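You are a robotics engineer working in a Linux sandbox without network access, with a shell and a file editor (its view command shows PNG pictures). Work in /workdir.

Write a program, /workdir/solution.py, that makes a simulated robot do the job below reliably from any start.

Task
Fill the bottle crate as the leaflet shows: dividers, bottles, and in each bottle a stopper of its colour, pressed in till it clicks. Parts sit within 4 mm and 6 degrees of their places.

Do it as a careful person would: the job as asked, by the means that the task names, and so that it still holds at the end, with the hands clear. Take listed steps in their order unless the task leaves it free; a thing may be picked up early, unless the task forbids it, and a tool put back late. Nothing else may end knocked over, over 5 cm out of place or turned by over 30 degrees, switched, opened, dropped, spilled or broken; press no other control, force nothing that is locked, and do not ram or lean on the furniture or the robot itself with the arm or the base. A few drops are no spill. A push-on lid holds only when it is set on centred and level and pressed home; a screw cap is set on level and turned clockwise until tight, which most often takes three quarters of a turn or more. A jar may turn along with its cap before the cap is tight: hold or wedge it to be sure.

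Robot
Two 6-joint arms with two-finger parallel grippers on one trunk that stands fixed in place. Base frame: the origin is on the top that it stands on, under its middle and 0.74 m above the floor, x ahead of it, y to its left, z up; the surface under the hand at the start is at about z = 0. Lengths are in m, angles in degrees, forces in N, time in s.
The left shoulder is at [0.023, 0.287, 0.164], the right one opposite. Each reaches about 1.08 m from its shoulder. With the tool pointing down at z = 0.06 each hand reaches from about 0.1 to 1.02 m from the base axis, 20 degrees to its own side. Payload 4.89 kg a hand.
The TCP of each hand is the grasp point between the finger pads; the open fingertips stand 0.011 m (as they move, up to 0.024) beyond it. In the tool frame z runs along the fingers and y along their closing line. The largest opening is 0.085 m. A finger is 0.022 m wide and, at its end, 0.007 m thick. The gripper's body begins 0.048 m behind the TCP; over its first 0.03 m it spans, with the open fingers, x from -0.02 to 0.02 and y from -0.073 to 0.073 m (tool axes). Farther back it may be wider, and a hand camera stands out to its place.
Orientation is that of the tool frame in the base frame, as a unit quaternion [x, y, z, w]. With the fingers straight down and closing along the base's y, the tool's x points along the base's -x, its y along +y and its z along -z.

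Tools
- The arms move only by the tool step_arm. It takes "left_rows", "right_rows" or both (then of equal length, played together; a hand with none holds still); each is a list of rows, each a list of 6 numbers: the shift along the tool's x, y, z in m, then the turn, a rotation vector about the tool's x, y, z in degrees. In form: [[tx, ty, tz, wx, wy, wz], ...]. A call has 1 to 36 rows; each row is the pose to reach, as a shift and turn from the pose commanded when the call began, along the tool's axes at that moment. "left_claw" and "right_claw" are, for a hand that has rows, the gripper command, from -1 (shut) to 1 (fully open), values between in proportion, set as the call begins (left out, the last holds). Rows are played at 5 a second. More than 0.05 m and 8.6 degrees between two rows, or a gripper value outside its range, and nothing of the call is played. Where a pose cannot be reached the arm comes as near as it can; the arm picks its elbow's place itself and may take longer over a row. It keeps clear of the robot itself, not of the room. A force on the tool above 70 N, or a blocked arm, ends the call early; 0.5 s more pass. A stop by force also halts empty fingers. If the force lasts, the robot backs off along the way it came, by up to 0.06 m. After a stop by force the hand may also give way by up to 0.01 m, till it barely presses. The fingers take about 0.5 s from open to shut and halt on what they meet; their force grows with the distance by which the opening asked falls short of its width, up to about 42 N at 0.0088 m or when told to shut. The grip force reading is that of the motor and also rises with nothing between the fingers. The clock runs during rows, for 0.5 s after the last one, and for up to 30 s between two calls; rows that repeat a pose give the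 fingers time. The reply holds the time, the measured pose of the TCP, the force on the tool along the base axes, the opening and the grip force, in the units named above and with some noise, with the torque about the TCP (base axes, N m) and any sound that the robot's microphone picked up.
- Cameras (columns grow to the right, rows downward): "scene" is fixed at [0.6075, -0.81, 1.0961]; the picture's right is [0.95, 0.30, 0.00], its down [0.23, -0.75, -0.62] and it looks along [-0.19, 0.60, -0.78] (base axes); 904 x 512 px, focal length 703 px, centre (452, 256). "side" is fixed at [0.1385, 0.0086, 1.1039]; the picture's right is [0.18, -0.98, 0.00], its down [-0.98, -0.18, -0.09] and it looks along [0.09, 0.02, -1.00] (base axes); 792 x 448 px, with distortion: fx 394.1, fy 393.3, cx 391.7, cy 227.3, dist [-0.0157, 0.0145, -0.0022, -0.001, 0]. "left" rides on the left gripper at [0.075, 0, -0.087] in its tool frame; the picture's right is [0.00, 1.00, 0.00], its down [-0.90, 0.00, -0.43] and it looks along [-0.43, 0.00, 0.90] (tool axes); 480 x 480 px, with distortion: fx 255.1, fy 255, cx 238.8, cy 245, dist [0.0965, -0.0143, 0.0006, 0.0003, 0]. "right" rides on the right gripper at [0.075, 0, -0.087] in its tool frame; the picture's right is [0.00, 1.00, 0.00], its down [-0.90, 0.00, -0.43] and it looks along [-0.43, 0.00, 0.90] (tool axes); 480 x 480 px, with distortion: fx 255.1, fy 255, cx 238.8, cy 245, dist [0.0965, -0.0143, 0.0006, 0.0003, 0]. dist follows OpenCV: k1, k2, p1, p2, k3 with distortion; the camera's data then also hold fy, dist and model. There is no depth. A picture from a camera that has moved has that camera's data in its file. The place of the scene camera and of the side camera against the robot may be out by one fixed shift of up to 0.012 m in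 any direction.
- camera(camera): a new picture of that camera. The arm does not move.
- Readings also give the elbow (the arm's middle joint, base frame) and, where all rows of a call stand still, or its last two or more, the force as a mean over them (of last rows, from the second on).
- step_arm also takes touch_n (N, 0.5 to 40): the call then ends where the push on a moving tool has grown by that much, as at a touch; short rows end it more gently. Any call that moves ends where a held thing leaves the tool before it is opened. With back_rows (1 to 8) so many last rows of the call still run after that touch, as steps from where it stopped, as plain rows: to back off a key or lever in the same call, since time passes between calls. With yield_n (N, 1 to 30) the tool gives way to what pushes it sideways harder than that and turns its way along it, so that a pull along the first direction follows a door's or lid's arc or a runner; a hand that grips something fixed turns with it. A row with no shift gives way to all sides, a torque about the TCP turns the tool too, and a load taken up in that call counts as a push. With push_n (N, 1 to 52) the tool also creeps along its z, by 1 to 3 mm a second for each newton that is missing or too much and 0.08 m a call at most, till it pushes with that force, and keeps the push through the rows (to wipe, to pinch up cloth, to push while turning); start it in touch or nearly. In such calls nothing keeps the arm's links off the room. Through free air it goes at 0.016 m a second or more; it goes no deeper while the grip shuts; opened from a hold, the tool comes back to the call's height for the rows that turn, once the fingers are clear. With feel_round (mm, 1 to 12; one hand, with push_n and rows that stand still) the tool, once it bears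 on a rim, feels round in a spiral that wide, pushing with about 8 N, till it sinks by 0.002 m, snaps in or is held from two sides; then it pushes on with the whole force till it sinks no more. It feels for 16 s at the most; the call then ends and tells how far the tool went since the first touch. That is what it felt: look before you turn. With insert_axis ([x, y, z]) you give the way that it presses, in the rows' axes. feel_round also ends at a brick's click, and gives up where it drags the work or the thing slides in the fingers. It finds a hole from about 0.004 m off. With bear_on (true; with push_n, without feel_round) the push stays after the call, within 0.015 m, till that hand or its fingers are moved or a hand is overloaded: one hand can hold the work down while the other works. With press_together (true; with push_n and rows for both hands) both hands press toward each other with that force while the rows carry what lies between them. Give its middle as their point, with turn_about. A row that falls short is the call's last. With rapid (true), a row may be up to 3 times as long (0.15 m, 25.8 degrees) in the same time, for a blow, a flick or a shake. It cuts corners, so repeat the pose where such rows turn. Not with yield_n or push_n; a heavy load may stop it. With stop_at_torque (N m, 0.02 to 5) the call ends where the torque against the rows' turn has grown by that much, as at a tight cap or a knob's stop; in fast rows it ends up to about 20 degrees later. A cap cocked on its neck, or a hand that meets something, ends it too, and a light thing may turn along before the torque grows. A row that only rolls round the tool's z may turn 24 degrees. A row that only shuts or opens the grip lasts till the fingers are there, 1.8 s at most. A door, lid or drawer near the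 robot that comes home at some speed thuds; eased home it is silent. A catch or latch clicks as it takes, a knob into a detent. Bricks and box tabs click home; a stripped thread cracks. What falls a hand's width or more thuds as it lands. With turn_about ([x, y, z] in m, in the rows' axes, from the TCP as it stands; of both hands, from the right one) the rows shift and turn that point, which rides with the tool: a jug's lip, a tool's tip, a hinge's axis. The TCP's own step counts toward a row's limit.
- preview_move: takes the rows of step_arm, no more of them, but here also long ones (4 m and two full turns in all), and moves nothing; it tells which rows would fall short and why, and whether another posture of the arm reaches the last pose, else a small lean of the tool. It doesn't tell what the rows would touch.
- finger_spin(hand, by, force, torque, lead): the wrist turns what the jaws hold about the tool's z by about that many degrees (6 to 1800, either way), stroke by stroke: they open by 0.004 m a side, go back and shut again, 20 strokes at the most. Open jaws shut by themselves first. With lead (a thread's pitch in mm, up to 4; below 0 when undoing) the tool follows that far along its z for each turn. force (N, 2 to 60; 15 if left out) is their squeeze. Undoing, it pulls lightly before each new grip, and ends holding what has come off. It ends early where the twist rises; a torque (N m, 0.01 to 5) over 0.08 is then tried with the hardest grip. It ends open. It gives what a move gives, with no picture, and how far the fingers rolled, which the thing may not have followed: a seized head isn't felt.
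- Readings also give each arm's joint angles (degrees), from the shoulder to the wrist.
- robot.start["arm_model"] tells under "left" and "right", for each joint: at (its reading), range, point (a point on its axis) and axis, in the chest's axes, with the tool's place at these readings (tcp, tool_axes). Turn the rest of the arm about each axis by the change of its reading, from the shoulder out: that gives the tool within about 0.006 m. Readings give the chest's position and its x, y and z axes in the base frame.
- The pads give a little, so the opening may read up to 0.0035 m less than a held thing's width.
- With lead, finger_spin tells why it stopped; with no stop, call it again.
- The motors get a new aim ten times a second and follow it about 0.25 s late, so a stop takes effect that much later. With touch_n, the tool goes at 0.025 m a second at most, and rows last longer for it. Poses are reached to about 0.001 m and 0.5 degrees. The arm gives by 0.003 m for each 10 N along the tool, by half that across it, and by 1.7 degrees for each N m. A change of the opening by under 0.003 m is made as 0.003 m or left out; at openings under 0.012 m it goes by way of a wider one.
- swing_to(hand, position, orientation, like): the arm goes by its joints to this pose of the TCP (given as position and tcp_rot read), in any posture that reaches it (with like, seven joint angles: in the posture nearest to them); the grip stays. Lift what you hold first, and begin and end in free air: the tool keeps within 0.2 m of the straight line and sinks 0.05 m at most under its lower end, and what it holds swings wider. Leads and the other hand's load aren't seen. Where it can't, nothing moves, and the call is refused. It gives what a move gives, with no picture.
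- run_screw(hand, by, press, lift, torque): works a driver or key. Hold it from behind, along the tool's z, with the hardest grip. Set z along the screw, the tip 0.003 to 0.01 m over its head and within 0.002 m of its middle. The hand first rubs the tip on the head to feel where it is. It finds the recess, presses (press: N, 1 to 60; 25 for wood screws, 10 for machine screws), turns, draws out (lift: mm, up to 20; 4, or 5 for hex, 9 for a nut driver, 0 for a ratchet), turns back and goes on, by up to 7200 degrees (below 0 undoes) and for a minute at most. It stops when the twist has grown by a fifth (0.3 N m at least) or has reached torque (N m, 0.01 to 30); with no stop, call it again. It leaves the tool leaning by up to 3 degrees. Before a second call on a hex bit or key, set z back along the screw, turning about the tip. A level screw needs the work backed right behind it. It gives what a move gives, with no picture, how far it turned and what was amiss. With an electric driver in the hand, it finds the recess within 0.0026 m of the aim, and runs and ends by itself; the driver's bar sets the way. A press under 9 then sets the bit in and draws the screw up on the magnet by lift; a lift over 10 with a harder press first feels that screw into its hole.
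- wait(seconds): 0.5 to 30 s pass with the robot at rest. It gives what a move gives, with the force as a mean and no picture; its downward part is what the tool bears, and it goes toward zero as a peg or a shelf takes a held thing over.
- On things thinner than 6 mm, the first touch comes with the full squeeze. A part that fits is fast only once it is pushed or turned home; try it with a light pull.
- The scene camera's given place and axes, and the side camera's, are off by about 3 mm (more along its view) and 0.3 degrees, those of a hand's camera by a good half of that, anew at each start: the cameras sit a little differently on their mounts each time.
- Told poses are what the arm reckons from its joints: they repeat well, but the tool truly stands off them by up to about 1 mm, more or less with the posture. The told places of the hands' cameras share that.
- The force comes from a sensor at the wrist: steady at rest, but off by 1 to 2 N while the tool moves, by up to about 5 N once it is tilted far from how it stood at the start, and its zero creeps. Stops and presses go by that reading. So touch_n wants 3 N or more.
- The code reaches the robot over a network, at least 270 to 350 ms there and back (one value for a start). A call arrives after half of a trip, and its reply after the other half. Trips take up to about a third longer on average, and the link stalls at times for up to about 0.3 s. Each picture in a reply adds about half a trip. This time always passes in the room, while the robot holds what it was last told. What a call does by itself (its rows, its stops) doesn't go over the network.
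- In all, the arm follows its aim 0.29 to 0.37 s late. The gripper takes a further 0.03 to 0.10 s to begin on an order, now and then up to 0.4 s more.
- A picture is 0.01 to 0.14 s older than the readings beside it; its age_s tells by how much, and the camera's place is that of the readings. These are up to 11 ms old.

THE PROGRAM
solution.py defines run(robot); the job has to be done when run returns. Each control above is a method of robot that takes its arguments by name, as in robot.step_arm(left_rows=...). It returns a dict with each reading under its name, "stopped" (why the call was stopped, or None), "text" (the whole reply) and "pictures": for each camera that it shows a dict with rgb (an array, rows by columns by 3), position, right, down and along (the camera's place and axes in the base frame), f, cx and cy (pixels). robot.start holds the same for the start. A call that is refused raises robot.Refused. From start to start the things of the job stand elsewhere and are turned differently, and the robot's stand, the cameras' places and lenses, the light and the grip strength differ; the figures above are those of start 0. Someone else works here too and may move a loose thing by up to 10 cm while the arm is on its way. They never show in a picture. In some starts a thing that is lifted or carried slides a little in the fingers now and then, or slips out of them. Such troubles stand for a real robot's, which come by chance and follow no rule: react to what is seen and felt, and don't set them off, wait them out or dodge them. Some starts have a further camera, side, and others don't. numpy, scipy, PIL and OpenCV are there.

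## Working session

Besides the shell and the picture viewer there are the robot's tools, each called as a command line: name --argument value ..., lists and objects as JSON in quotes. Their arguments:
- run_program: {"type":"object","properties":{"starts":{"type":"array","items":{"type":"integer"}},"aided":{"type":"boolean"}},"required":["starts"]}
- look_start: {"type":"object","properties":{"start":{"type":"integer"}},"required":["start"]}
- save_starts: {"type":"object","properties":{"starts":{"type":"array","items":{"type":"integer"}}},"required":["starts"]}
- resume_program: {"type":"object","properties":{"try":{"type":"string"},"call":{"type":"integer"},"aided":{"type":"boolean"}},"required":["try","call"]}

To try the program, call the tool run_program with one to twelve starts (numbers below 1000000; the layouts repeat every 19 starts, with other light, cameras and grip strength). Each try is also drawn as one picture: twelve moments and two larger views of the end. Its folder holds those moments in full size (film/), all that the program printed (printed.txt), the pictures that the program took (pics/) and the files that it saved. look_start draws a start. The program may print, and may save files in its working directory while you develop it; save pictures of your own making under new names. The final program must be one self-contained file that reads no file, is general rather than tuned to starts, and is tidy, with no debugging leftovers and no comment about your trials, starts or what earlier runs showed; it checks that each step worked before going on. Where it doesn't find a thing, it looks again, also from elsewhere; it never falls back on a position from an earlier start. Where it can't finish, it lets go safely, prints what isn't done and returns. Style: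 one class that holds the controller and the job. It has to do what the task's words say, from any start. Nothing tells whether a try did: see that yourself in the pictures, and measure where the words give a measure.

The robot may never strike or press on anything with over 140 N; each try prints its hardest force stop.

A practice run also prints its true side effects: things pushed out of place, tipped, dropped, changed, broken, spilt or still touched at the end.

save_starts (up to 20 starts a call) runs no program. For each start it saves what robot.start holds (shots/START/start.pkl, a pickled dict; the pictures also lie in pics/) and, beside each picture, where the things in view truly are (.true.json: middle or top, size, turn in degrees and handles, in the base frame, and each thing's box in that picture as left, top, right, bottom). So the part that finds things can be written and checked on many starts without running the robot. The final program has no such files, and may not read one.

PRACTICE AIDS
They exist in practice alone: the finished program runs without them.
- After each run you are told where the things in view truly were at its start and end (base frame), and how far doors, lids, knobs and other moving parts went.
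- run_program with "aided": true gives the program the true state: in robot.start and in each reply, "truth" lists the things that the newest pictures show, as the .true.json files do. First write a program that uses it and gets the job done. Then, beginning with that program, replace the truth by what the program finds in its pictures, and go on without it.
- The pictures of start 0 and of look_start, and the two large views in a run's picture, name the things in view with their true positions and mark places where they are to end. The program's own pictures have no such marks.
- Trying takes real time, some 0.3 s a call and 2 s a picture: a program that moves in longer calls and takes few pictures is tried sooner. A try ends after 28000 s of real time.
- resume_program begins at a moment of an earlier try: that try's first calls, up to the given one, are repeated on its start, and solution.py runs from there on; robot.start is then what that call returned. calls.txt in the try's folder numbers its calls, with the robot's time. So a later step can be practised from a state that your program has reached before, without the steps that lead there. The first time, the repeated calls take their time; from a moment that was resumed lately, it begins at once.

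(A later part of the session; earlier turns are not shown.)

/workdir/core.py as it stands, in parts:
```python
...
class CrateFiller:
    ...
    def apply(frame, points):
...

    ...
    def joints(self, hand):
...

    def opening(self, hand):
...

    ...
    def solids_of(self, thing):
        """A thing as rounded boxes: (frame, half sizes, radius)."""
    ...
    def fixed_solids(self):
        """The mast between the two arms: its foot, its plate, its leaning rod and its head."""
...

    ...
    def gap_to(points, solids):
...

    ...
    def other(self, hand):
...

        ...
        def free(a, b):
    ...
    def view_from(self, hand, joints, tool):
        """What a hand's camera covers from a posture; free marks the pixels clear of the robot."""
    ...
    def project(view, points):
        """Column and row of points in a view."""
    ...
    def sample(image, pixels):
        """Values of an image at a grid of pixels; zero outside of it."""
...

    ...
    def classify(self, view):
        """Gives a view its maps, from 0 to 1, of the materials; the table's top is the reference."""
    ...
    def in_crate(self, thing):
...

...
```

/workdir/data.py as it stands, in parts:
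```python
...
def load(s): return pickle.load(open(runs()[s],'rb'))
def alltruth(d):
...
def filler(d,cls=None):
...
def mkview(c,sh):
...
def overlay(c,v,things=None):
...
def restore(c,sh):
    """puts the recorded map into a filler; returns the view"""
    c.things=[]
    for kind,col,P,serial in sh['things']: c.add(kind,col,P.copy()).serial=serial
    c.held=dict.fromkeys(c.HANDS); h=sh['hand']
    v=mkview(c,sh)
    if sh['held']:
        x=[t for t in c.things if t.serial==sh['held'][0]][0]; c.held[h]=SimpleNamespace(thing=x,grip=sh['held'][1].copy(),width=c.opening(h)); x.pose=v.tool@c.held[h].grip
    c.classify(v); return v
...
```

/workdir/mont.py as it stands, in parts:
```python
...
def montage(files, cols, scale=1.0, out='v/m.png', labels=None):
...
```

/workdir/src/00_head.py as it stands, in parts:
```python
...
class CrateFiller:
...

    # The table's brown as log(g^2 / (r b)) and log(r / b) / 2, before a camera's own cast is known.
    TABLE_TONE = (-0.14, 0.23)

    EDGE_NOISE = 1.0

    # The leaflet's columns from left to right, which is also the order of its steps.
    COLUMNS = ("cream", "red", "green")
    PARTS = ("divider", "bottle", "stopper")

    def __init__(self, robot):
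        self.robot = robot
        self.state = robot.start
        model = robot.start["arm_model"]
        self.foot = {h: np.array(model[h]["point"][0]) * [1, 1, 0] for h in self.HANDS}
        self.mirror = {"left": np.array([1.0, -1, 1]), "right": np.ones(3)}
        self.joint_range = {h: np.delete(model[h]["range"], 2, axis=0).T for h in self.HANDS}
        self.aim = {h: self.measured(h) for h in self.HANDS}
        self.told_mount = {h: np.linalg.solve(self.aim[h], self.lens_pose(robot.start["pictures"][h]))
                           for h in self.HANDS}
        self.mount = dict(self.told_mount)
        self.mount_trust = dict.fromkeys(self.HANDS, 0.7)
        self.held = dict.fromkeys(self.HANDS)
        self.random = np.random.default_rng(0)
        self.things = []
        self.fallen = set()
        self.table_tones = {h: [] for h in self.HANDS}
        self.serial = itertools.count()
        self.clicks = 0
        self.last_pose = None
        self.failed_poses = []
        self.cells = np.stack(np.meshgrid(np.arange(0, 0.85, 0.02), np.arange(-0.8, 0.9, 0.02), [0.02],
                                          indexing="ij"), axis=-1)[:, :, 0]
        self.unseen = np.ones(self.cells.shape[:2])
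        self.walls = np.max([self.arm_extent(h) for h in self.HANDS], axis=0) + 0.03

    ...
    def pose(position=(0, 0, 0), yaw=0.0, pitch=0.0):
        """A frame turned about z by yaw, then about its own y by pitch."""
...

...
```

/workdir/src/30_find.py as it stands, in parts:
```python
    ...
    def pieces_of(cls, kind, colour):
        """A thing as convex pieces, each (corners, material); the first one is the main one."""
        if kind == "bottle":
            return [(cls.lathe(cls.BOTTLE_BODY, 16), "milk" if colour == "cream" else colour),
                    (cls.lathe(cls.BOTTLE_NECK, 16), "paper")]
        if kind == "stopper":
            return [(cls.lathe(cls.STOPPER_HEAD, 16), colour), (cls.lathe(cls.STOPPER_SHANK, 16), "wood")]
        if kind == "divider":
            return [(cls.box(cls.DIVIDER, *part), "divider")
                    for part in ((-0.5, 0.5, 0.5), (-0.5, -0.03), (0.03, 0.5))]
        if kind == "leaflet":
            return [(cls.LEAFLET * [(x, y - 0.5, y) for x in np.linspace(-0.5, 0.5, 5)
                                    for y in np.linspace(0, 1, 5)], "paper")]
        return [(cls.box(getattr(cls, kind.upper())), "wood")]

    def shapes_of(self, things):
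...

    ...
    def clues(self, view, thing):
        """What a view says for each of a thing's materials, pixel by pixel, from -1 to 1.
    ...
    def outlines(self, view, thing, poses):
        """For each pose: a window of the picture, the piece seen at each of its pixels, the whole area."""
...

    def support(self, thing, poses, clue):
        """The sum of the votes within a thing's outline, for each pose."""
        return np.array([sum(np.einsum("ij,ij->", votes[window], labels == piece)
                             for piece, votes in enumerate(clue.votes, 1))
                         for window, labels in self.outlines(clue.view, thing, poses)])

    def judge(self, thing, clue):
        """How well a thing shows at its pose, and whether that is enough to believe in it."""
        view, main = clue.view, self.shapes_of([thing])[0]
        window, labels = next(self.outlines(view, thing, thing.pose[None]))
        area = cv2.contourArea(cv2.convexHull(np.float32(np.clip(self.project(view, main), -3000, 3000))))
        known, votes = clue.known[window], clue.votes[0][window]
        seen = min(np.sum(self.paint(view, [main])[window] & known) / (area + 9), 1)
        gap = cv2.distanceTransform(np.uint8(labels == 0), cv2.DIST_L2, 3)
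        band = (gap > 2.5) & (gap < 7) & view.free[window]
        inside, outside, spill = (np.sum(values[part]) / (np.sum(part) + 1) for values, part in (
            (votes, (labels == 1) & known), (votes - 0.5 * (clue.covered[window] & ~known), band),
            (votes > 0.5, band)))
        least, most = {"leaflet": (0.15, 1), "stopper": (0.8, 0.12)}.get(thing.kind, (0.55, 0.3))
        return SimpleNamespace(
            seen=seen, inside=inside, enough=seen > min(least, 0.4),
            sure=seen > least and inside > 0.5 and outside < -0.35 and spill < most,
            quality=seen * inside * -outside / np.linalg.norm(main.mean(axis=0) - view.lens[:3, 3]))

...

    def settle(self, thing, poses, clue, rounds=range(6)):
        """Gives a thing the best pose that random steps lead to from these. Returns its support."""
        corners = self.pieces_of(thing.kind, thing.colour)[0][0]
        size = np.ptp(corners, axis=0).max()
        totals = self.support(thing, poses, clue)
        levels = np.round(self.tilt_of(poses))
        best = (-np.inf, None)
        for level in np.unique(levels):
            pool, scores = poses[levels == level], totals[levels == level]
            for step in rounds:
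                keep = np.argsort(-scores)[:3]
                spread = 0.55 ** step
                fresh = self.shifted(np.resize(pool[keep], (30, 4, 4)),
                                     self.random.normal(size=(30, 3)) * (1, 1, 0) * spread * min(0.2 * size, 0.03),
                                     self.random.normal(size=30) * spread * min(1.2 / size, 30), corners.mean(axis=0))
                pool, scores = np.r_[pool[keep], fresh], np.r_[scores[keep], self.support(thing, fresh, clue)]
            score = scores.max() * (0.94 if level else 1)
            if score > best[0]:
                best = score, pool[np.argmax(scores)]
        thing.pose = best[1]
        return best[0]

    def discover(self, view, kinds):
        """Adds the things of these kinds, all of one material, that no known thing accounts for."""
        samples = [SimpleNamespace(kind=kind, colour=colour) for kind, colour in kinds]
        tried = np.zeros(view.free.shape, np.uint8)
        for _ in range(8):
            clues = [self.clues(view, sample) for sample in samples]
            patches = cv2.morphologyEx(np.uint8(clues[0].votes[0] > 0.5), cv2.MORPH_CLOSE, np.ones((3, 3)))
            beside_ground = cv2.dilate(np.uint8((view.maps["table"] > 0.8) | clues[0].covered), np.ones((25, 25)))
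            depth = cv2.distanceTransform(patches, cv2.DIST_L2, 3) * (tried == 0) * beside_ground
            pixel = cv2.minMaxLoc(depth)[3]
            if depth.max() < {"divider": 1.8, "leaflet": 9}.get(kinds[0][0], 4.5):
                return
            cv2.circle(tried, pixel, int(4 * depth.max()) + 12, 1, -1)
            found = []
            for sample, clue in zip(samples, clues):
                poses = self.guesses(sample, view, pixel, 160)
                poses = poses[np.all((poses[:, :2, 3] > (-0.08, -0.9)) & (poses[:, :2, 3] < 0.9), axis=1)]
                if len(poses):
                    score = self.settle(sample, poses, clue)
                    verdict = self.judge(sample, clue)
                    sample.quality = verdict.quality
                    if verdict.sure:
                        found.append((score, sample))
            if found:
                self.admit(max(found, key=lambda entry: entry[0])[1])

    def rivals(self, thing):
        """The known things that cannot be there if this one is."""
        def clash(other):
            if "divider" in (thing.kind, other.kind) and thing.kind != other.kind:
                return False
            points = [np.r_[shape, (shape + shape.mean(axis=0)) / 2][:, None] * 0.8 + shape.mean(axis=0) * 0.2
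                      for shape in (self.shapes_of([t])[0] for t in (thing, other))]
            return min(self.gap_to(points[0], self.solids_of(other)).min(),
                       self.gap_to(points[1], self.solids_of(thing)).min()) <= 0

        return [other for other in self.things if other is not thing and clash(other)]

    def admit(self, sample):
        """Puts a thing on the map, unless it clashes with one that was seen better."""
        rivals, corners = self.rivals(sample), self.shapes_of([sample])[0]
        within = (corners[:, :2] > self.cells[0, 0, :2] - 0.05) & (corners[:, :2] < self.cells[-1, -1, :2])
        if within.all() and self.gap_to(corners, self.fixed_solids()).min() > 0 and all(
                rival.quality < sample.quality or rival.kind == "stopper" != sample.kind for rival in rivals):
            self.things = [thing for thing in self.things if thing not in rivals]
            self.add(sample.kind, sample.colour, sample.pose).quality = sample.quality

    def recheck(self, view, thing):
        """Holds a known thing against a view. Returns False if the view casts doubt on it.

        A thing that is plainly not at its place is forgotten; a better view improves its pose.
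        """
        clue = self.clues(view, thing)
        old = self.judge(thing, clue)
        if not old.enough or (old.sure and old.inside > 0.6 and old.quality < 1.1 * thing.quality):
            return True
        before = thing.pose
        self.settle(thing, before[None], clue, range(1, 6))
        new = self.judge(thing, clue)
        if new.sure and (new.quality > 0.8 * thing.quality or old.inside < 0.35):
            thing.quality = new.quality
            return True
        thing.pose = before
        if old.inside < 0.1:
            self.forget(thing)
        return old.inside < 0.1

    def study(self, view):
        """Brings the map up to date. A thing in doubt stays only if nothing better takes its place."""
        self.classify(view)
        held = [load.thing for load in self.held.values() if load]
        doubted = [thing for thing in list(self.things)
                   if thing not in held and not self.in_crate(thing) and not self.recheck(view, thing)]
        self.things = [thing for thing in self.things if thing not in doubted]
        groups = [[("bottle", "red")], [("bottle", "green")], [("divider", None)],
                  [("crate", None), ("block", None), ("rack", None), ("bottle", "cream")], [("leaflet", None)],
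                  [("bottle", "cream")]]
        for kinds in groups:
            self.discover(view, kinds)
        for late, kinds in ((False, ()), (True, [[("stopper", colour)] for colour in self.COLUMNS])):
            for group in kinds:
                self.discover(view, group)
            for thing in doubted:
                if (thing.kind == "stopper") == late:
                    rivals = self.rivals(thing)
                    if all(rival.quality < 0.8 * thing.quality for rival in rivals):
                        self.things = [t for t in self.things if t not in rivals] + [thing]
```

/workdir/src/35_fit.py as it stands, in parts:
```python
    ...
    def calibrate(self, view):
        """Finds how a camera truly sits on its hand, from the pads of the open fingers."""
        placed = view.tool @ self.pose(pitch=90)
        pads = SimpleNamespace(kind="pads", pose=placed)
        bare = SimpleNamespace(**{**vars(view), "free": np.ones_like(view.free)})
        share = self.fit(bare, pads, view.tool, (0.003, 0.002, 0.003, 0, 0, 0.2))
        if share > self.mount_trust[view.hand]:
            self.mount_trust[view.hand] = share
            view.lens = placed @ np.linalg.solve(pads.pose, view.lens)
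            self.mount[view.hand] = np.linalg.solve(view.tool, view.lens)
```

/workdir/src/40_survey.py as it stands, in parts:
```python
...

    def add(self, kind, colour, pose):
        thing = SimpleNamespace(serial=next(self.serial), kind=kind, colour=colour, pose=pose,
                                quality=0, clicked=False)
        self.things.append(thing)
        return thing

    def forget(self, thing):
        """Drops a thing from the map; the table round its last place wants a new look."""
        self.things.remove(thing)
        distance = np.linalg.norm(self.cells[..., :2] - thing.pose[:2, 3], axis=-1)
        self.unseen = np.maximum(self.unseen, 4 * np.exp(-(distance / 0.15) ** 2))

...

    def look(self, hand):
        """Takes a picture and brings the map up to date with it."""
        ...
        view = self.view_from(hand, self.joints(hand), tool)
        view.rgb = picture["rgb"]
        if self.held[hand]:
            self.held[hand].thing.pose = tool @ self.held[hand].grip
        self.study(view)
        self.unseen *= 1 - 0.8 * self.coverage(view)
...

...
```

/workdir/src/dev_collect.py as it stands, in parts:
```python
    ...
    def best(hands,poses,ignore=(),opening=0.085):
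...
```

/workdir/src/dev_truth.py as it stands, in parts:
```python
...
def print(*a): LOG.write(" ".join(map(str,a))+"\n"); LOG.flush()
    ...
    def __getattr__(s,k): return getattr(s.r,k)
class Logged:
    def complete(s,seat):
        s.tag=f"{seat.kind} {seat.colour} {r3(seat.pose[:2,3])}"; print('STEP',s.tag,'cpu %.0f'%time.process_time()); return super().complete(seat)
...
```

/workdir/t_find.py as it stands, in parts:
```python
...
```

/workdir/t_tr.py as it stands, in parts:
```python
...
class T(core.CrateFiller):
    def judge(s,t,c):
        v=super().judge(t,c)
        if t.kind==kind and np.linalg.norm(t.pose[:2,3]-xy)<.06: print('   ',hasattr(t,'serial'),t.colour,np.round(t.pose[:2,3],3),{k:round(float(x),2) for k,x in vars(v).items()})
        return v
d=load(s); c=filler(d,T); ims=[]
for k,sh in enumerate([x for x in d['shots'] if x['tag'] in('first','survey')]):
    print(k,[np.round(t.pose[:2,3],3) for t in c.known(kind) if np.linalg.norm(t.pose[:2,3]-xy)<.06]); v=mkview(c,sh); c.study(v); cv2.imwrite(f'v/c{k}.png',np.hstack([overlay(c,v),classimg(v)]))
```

View /workdir/v/m.png

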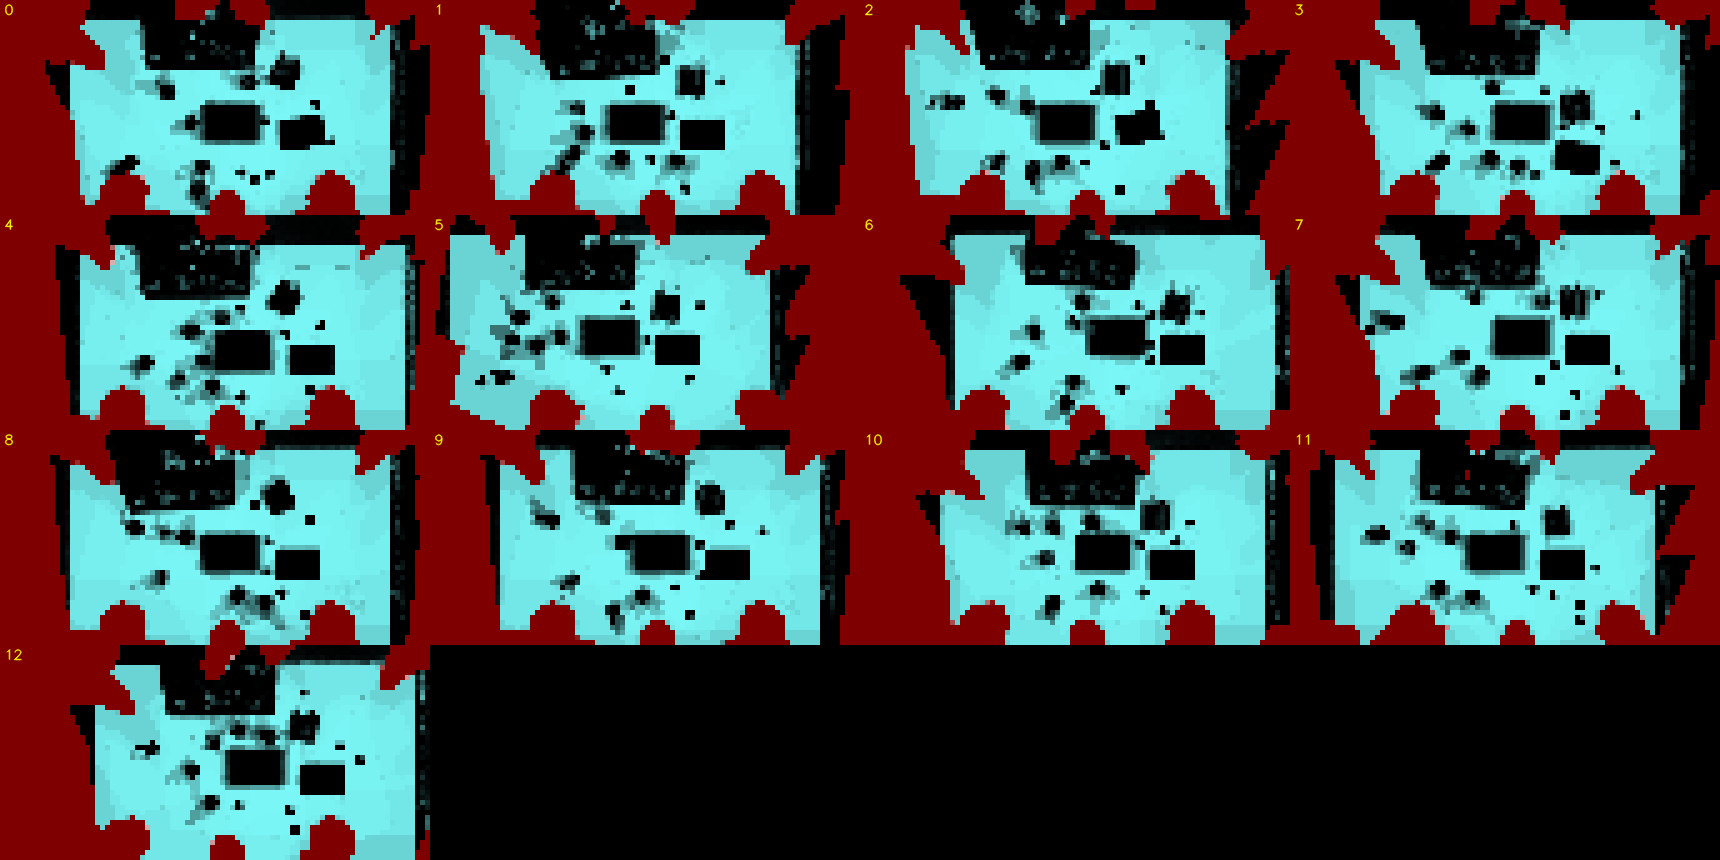

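```bash
cd /workdir && export OMP_NUM_THREADS=1; python3 - <<'E'
p='src/30_find.py'; s=open(p).read()
a=s.index("    def rivals(self"); b=s.index("    def recheck(self")
s=s[:a]+'''    def rivals(self, thing):
        """The known things that cannot be there if this one is."""
        def core(of):
            corners = self.shapes_of([of])[0]
            middle = corners.mean(axis=0)
            return middle + np.multiply.outer((0, 0.4, 0.8), corners - middle)

        return [other for other in self.things
                if other is not thing and {thing.kind, other.kind} != {"divider", "rack"}
                and min(self.gap_to(core(thing), self.solids_of(other)).min(),
                        self.gap_to(core(other), self.solids_of(thing)).min()) <= 0]

    def admit(self, thing, doubted=False):
        """Puts a thing on the map if it is on the table and beats those that it clashes with.

        The larger thing wins, as a part of it may look like a smaller one; else the one seen better.
        """
        def rank(of):
            return self.KINDS.index(of.kind), of.quality

        rivals, (low, high) = self.rivals(thing), self.table_edges
        on_table = np.all((thing.pose[:2, 3] > low) & (thing.pose[:2, 3] < high))
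        if not on_table or self.gap_to(self.shapes_of([thing])[0], self.fixed_solids()).min() <= 0:
            return
        if all(rank(r) < rank(thing) and not (doubted and r.quality > thing.quality) for r in rivals):
            self.things = [other for other in self.things if other not in rivals] + [thing]

'''+s[b:]
s=s.replace("samples = [SimpleNamespace(kind=kind, colour=colour) for kind, colour in kinds]\n        tried = np.zeros(view.free.shape, np.uint8)\n        for _ in range(8):\n","tried = np.zeros(view.free.shape, np.uint8)\n        for _ in range(8):\n            samples = [self.new_thing(kind, colour) for kind, colour in kinds]\n")
a=s.index("    def study(self")
s=s[:a]+'''    def study(self, view):
        """Brings the map up to date. A thing in doubt stays only if nothing better takes its place."""
        self.classify(view)
        self.chart(view)
        held = [load.thing for load in self.held.values() if load]
        doubted = [thing for thing in list(self.things)
                   if thing not in held and not self.in_crate(thing) and not self.recheck(view, thing)]
        self.things = [thing for thing in self.things if thing not in doubted]
        wooden = [(kind, None) for kind in ("crate", "block", "rack")]
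        groups = [[("bottle", "red")], [("bottle", "green")], [("divider", None)],
                  wooden + [("bottle", "cream")], [("leaflet", None)], [("bottle", "cream")]]
        for small in (False, True):
            for kinds in [[("stopper", colour)] for colour in self.COLUMNS] if small else groups:
                self.discover(view, kinds)
            for thing in doubted:
                if (thing.kind == "stopper") == small:
                    self.admit(thing, doubted=True)
'''
open(p,'w').write(s)
p='src/00_head.py'; s=open(p).read()
s=s.replace('''    PARTS = ("divider", "bottle", "stopper")
''','''
    # The things on the table, from the smallest up.
    KINDS = ("stopper", "divider", "bottle", "rack", "block", "crate", "leaflet")
''')
s=s.replace('''        self.walls = np.max''','''        self.table_votes = np.zeros((2, *self.unseen.shape))
        self.table_edges = np.zeros((2, 2))
        self.walls = np.max''')
open(p,'w').write(s)
p='src/40_survey.py'; s=open(p).read()
a=s.index("    def add(self"); b=s.index("    def forget(self")
s=s[:a]+'''    def new_thing(self, kind, colour):
        return SimpleNamespace(serial=next(self.serial), kind=kind, colour=colour, pose=None,
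                               quality=0, clicked=False)

'''+s[b:]
s=s.replace('''    def look(self, hand):''','''    def chart(self, view):
        """Notes where the table's top shows. Walls may stand right behind its far and left edges."""
        pixels = self.project(view, self.cells)
        near = np.linalg.norm(self.cells[..., :2] - view.lens[:2, 3], axis=-1) < 0.55
        shown = self.sample(view.free, pixels) * near
        self.table_votes += [shown * self.sample(view.maps["table"], pixels), shown]
        top = self.table_votes[0] > 0.6 * self.table_votes[1] + 0.1
        xs, ys = self.cells[top.sum(axis=1) >= 8, 0, 0], self.cells[0, top.sum(axis=0) >= 8, 1]
        if len(xs) and len(ys):
            self.table_edges = np.array([(xs.min(), ys.min()), (xs.max(), ys.max())]) + [[-0.03], [0.03]]
            self.walls = np.maximum(self.walls, self.table_edges[1])

    def look(self, hand):''')
s=s.replace('''        view.rgb = picture["rgb"]
''','''        view.rgb = picture["rgb"]
        if self.opening(hand) > self.FULL_OPENING - 0.001 and self.mount_trust[hand] < 0.85:
            self.calibrate(view)
''')
open(p,'w').write(s)
p='src/35_fit.py'; s=open(p).read()
s=s.replace('''            view.lens = placed @ np.linalg.solve(pads.pose, view.lens)
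            self.mount[view.hand] = np.linalg.solve(view.tool, view.lens)
''','''            lens = placed @ np.linalg.solve(pads.pose, view.lens)
            self.mount[view.hand] = np.linalg.solve(view.tool, lens)
            vars(view).update(vars(self.view_from(view.hand, self.joints(view.hand), view.tool)))
''')
open(p,'w').write(s)
p='src/dev_common.py'; s=open(p).read()
s=s.replace('''class Logged:
''','''def add(s,kind,colour,P):
    x=s.new_thing(kind,colour); x.pose=P; s.things.append(x); return x
class Logged:
    add=add
''')
open(p,'w').write(s)
p='data.py'; s=open(p).read()
s=s.replace("for kind,col,P,serial in sh['things']: c.add(kind,col,P.copy()).serial=serial","for kind,col,P,serial in sh['things']: x=c.new_thing(kind,col); x.pose=P.copy(); x.serial=serial; c.things.append(x)")
open(p,'w').write(s)
E
cat src/dev_common.py src/dev_truth_only.py > src/dev_truth.py; ./mk truth; time python3 t_find.py all | cut -c1-500
```

```text
   7 ghost [('stopper', 'cream', [0.65, -0.07], 89)]
0 after 7: cpu 8 miss [] ghosts [('stopper', 'cream', [0.65, -0.07], 89)] off [('stopper', [0.4, -6.7, 2.0], -53.6, 0, 62), ('leaflet', [1.5, 43.1, -0.5], -4.1, 0, 0)]
   13 ghost [('stopper', 'cream', [0.61, -0.06], 89)]
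0 after 22: cpu 16 miss [] ghosts [('stopper', 'cream', [0.61, -0.06], 89), ('stopper', 'cream', [0.65, -0.07], 89)] off [('stopper', [1.5, -1.5, 2.0], -66.5, 0, 62), ('leaflet', [1.5, 43.1, -0.5], -4.1, 0, 0)]
   0 ghost [('rack', None, [0.32, -0.14], 0), ('stopper', 'red', [0.19, 0.39], 0)]
1 after 7: cpu 6 miss [] ghosts [] off []
1 after 22: cpu 12 miss [] ghosts [] off []
2 after 7: cpu 6 miss [] ghosts [] off [('stopper', [4.8, -1.6, 2.0], 76.9, 0, 62), ('leaflet', [-10.9, -7.1, -0.5], 4.5, 0, 0)]
2 after 21: cpu 12 miss [] ghosts [] off [('stopper', [-0.6, -1.6, 2.0], 62.4, 0, 62), ('leaflet', [-10.9, -7.1, -0.5], 4.5, 0, 0)]
3 after 7: cpu 7 miss [] ghosts [] off [('divider', [2.8, 7.7, -0.0], -0.3, 0, 0)]
3 after 21: cpu 13 miss [] ghosts [] off []
4 after 7: cpu 9 miss [] ghosts [] off [('leaflet', [-4.7, 28.3, -0.5], 0.1, 0, 0)]
   13 ghost [('stopper', 'cream', [0.56, -0.08], 89)]
4 after 21: cpu 16 miss [] ghosts [('stopper', 'cream', [0.56, -0.08], 89)] off [('leaflet', [-4.7, 28.3, -0.5], 0.1, 0, 0)]
   2 ghost [('block', None, [0.37, 0.23], 0), ('bottle', 'cream', [0.31, 0.12], 0)]
5 after 6: cpu 6 miss [] ghosts [] off []
5 after 21: cpu 11 miss [] ghosts [] off []
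7 after 7: cpu 7 miss [] ghosts [] off []
7 after 22: cpu 14 miss [] ghosts [] off []
8 after 7: cpu 8 miss [] ghosts [] off []
8 after 22: cpu 15 miss [] ghosts [] off []
9 after 7: cpu 8 miss [('slotted divider', [0.59, -0.231])] ghosts [] off []
9 after 21: cpu 15 miss [] ghosts [] off []
13 after 7: cpu 8 miss [] ghosts [] off [('stopper', [0.8, -2.7, 2.0], 53.6, 0, 62)]
13 after 21: cpu 14 miss [] ghosts [] off [('stopper', [4.0, 2.5, 2.0], 20.7, 0, 62)]
   0 ghost [('rack', None, [0.31, -0.3], 0)]
14 after 7: cpu 7 miss [('slotted divider', [0.505, -0.247]), ('green stopper', [0.722, -0.227])] ghosts [] off []
14 after 20: cpu 12 miss [] ghosts [] off []
17 after 7: cpu 6 miss [] ghosts [] off []
   16 ghost [('block', None, [0.34, -0.21], 0)]
17 after 22: cpu 14 miss [('stopper block', [0.314, -0.185])] ghosts [('block', None, [0.34, -0.21], 0)] off []
18 after 7: cpu 8 miss [] ghosts [] off [('leaflet', [2.1, 14.3, -0.5], -2.8, 0, 0)]
18 after 22: cpu 16 miss [('slotted divider', [0.522, -0.279])] ghosts [] off [('leaflet', [2.1, 14.3, -0.5], -2.8, 0, 0)]
real	1m38.937s
user	3m3.129s
sys	0m0.677s
```

```bash
cd /workdir && export OMP_NUM_THREADS=1; cat > t_leaf.py <<'E'
from data import *; from mont import montage
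ims=[]
for s,k in ((4,5),(0,5),(17,5),(0,7),(2,2),(18,2)):
    d=load(s); c=filler(d); t=[t for t in alltruth(d) if t['name']=='leaflet'][0]; print(t)
    x=c.new_thing('leaflet',None); x.pose=c.pose((*t['centre'][:2],0),t['yaw'] if t['yaw']<0 else t['yaw']-180)
    v=mkview(c,d['shots'][k]); im=overlay(c,v,[x]); base=c.apply(x.pose,c.LEAFLET*[(-.5,-.5,0),(.5,-.5,0),(.5,.5,0),(-.5,.5,0)])
    cv2.polylines(im,[np.int32(np.clip(c.project(v,base),-3000,3000))],True,(0,255,0)); ims.append(im)
montage(ims,3,1.3,'v/m.png')
E
python3 t_leaf.py
```

```text
{'name': 'leaflet', 'centre': [0.619, 0.125, 0.133], 'size': [0.42, 0.193, 0.265], 'yaw': -89.0, 'tilt': 0, 'foot_top_z': [0.0, 0.265]}
{'name': 'leaflet', 'centre': [0.674, 0.11, 0.133], 'size': [0.42, 0.193, 0.265], 'yaw': -90.0, 'tilt': 0, 'foot_top_z': [0.0, 0.265]}
{'name': 'leaflet', 'centre': [0.648, 0.177, 0.133], 'size': [0.42, 0.193, 0.265], 'yaw': -96.0, 'tilt': 0, 'foot_top_z': [0.0, 0.265]}
{'name': 'leaflet', 'centre': [0.674, 0.11, 0.133], 'size': [0.42, 0.193, 0.265], 'yaw': -90.0, 'tilt': 0, 'foot_top_z': [0.0, 0.265]}
{'name': 'leaflet', 'centre': [0.674, 0.21, 0.133], 'size': [0.42, 0.193, 0.265], 'yaw': -90.0, 'tilt': 0, 'foot_top_z': [0.0, 0.265]}
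{'name': 'leaflet', 'centre': [0.667, 0.028, 0.133], 'size': [0.42, 0.193, 0.265], 'yaw': -90.0, 'tilt': 0, 'foot_top_z': [0.0, 0.265]}
```

View /workdir/v/m.png

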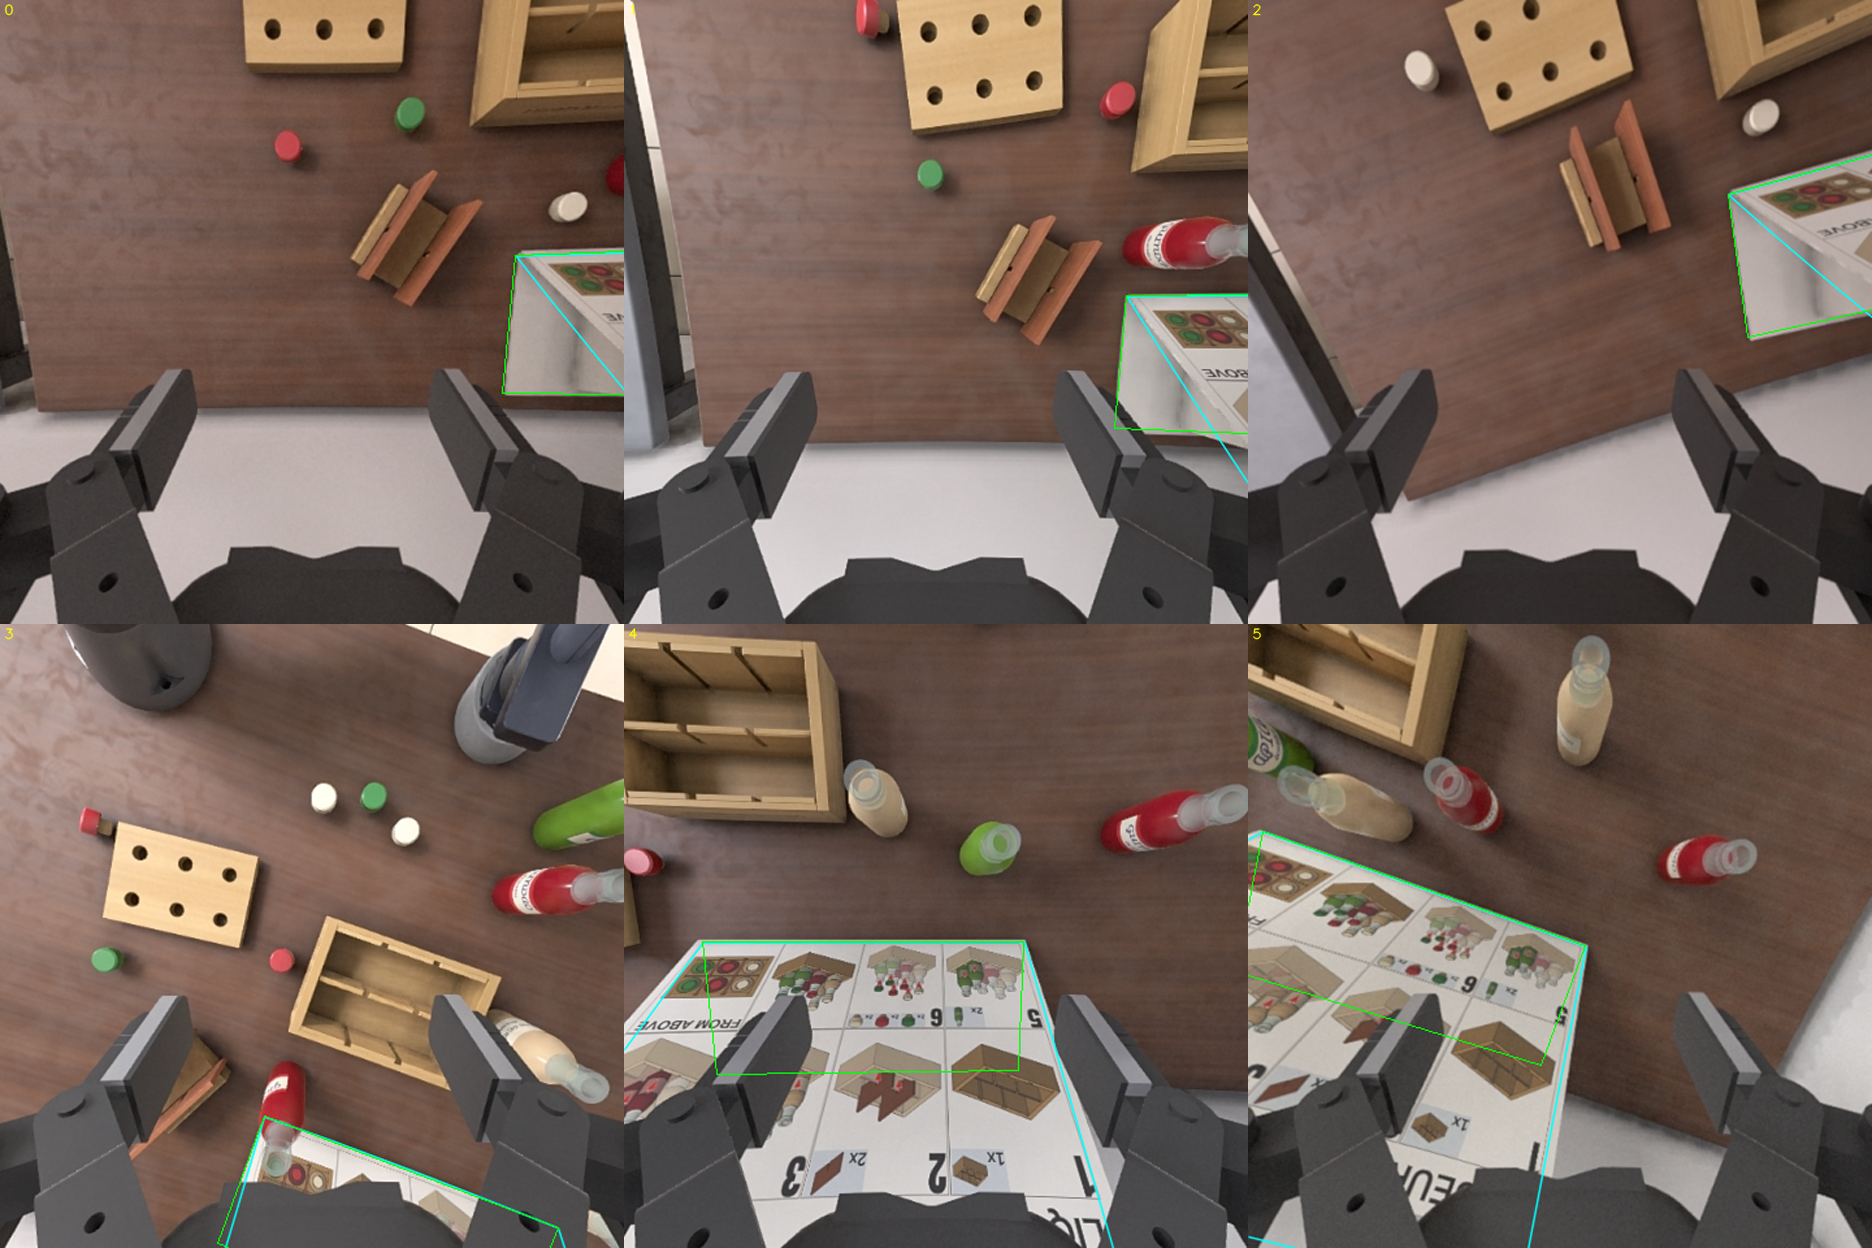

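```bash
cd /workdir && export OMP_NUM_THREADS=1; python3 - <<'E'
p='src/30_find.py'; s=open(p).read()
s=s.replace('''            return [(cls.LEAFLET * [(x, y - 0.5, y) for x in np.linspace(-0.5, 0.5, 5)
                                    for y in np.linspace(0, 1, 5)], "paper")]''','''            shares = np.linspace(0, 1, 5)
            return [(cls.LEAFLET * [(x - 0.5, y - 0.5, z) for x in shares for y in shares
                                    for z in (0, y)], "paper")]''')
a=s.index("    def support(self"); b=s.index("    def judge(self")
s=s[:a]+'''    def support(self, thing, poses, clues):
        """The sum of the votes within a thing's outline, for each pose."""
        return np.sum([[sum(np.einsum("ij,ij->", votes[window], labels == piece)
                            for piece, votes in enumerate(clue.votes, 1))
                        for window, labels in self.outlines(clue.view, thing, poses)]
                       for clue in clues], axis=0)

'''+s[b:]
s=s.replace("def settle(self, thing, poses, clue, rounds","def settle(self, thing, poses, clues, rounds").replace("self.support(thing, poses, clue)","self.support(thing, poses, clues)").replace("self.support(thing, fresh, clue)","self.support(thing, fresh, clues)")
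s=s.replace('''                    score = self.settle(sample, poses, clue)
                    verdict = self.judge(sample, clue)
                    sample.quality = verdict.quality
''','''                    score = self.settle(sample, poses, [clue])
                    verdict = self.judge(sample, clue)
                    sample.quality, sample.clues = verdict.quality, [(verdict.quality, clue)]
''')
s=s.replace("quality=seen * inside * -outside /","quality=seen ** 2 * inside * -outside /")
a=s.index("    def recheck(self"); b=s.index("    def study(self")
s=s[:a]+'''    def recheck(self, view, thing):
        """Holds a known thing against a view. Returns False if the view casts doubt on it.

        Its pose is made to suit its best views. If it is plainly not at its place, it is forgotten.
        """
        clue = self.clues(view, thing)
        old = self.judge(thing, clue)
        ranked = sorted([(old.quality, clue), *thing.clues], key=lambda entry: -entry[0])[:4]
        if not old.enough or old.sure and (thing.measured or all(c is not clue for _, c in ranked)):
            return True
        before = thing.pose
        for views in ([(0, clue), *ranked[:3]] if not old.sure else ranked, [(0, clue)]):
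            self.settle(thing, before[None], [c for _, c in views], range(1, 6))
            new = self.judge(thing, clue)
            if new.sure and (len(views) > 1 or old.inside < 0.5):
                thing.clues = [(new.quality if c is clue else q, c) for q, c in views]
                thing.quality, thing.measured = max(q for q, _ in thing.clues), False
                return True
        thing.pose = before
        if old.inside < 0.1:
            self.forget(thing)
        return old.inside < 0.1

'''+s[b:]
s=s.replace('''        ranked = sorted([(old.quality, clue), *thing.clues], key=lambda entry: -entry[0])[:4]
        if not old.enough or old.sure and (thing.measured or all(c is not clue for _, c in ranked)):
            return True
        before = thing.pose
        for views in ([(0, clue), *ranked[:3]] if not old.sure else ranked, [(0, clue)]):
''','''        best = sorted(thing.clues, key=lambda entry: -entry[0])[:3]
        if not old.enough or old.sure and (thing.measured or len(best) == 3 and old.quality < best[2][0]):
            return True
        before = thing.pose
        for views in ([(0, clue), *best], [(0, clue)]):
''')
open(p,'w').write(s)
p='src/40_survey.py'; s=open(p).read()
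s=s.replace("quality=0, clicked=False)","quality=0, clues=[], measured=False, clicked=False)")
open(p,'w').write(s)
E
./mk truth; time python3 t_find.py all | cut -c1-500
```

```text
0 after 7: cpu 10 miss [] ghosts [] off [('stopper', [3.2, -5.8, 2.0], -31.2, 0, 62), ('leaflet', [-2.5, 27.3, -0.5], 2.7, 0, 0)]
0 after 22: cpu 18 miss [] ghosts [] off [('stopper', [1.7, -3.3, 2.0], -51.4, 0, 62), ('leaflet', [-2.5, 27.3, -0.5], 2.7, 0, 0)]
   0 ghost [('rack', None, [0.32, -0.14], 0), ('stopper', 'red', [0.19, 0.39], 0)]
1 after 7: cpu 8 miss [] ghosts [] off []
1 after 22: cpu 15 miss [] ghosts [] off []
2 after 7: cpu 7 miss [] ghosts [] off [('stopper', [4.5, 0.3, 2.0], 2.2, 0, 62)]
2 after 21: cpu 14 miss [] ghosts [] off [('stopper', [-0.5, -1.7, 2.0], -9.7, 0, 62)]
3 after 7: cpu 7 miss [] ghosts [] off []
3 after 21: cpu 13 miss [] ghosts [] off []
4 after 7: cpu 8 miss [] ghosts [] off []
4 after 21: cpu 15 miss [] ghosts [] off []
   4 ghost [('stopper', 'cream', [0.57, 0.11], 0)]
5 after 6: cpu 6 miss [] ghosts [('stopper', 'cream', [0.57, 0.11], 0)] off []
5 after 21: cpu 13 miss [] ghosts [('stopper', 'cream', [0.57, 0.11], 0)] off []
7 after 7: cpu 8 miss [] ghosts [] off []
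7 after 22: cpu 16 miss [] ghosts [] off []
8 after 7: cpu 9 miss [('slotted divider', [0.498, -0.195])] ghosts [] off []
8 after 22: cpu 16 miss [] ghosts [] off []
9 after 7: cpu 9 miss [] ghosts [] off [('leaflet', [-6.5, 10.5, -0.5], -5.2, 0, 0)]
9 after 21: cpu 16 miss [] ghosts [] off [('leaflet', [-6.5, 10.5, -0.5], -5.2, 0, 0)]
13 after 7: cpu 8 miss [] ghosts [] off [('stopper', [-0.5, 4.5, 2.0], -48.6, 0, 62)]
13 after 21: cpu 14 miss [] ghosts [] off [('stopper', [4.1, 2.7, 2.0], -26.9, 0, 62)]
   0 ghost [('rack', None, [0.31, -0.3], 0)]
14 after 7: cpu 8 miss [('slotted divider', [0.505, -0.247]), ('green stopper', [0.722, -0.227])] ghosts [] off []
14 after 20: cpu 14 miss [] ghosts [] off []
17 after 7: cpu 7 miss [] ghosts [] off []
17 after 22: cpu 15 miss [] ghosts [] off []
18 after 7: cpu 8 miss [] ghosts [] off []
18 after 22: cpu 15 miss [('green liqueur bottle', [0.482, -0.164])] ghosts [] off []
real	1m47.065s
user	3m17.195s
sys	0m2.055s
```

```bash
cd /workdir && export OMP_NUM_THREADS=1; sed -i "s/for k,sh in enumerate(\[x for x in d\['shots'\] if x\['tag'\] in('first','survey')\]):/for k,sh in enumerate(d['shots']):/" t_tr.py; sed -i "s/if t.kind==kind and np/if v.enough and t.kind==kind and np/" t_tr.py; python3 t_tr.py 18 bottle .482 -.164 | tail -32
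```

```text
3 [array([ 0.484, -0.162])]
4 [array([ 0.484, -0.162])]
    True green [ 0.484 -0.162] {'seen': 1.0, 'inside': 0.77, 'enough': 1.0, 'sure': 1.0, 'quality': 1.59}
    True green [ 0.484 -0.164] {'seen': 1.0, 'inside': 0.83, 'enough': 1.0, 'sure': 1.0, 'quality': 1.94}
5 [array([ 0.484, -0.164])]
    True green [ 0.484 -0.164] {'seen': 0.7, 'inside': 1.0, 'enough': 1.0, 'sure': 1.0, 'quality': 0.92}
    True green [ 0.484 -0.165] {'seen': 0.71, 'inside': 0.99, 'enough': 1.0, 'sure': 1.0, 'quality': 0.94}
6 [array([ 0.484, -0.165])]
7 [array([ 0.484, -0.165])]
    True green [ 0.484 -0.165] {'seen': 1.0, 'inside': 0.93, 'enough': 1.0, 'sure': 1.0, 'quality': 1.53}
    True green [ 0.484 -0.165] {'seen': 1.0, 'inside': 0.93, 'enough': 1.0, 'sure': 1.0, 'quality': 1.53}
8 [array([ 0.484, -0.165])]
    True green [ 0.484 -0.165] {'seen': 0.78, 'inside': 0.99, 'enough': 1.0, 'sure': 1.0, 'quality': 2.71}
    True green [ 0.483 -0.164] {'seen': 0.76, 'inside': 0.99, 'enough': 1.0, 'sure': 1.0, 'quality': 2.63}
9 [array([ 0.483, -0.164])]
10 [array([ 0.483, -0.164])]
    True green [ 0.483 -0.164] {'seen': 1.0, 'inside': 0.82, 'enough': 1.0, 'sure': 1.0, 'quality': 2.23}
    True green [ 0.484 -0.165] {'seen': 1.0, 'inside': 0.82, 'enough': 1.0, 'sure': 1.0, 'quality': 2.23}
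11 [array([ 0.484, -0.165])]
12 [array([ 0.484, -0.165])]
13 [array([ 0.484, -0.165])]
14 [array([ 0.484, -0.165])]
    True green [ 0.484 -0.165] {'seen': 1.0, 'inside': 0.91, 'enough': 1.0, 'sure': 1.0, 'quality': 3.02}
    True green [ 0.484 -0.165] {'seen': 1.0, 'inside': 0.91, 'enough': 1.0, 'sure': 1.0, 'quality': 3.01}
15 []
16 []
17 []
18 []
19 []
20 []
21 []
22 []
```

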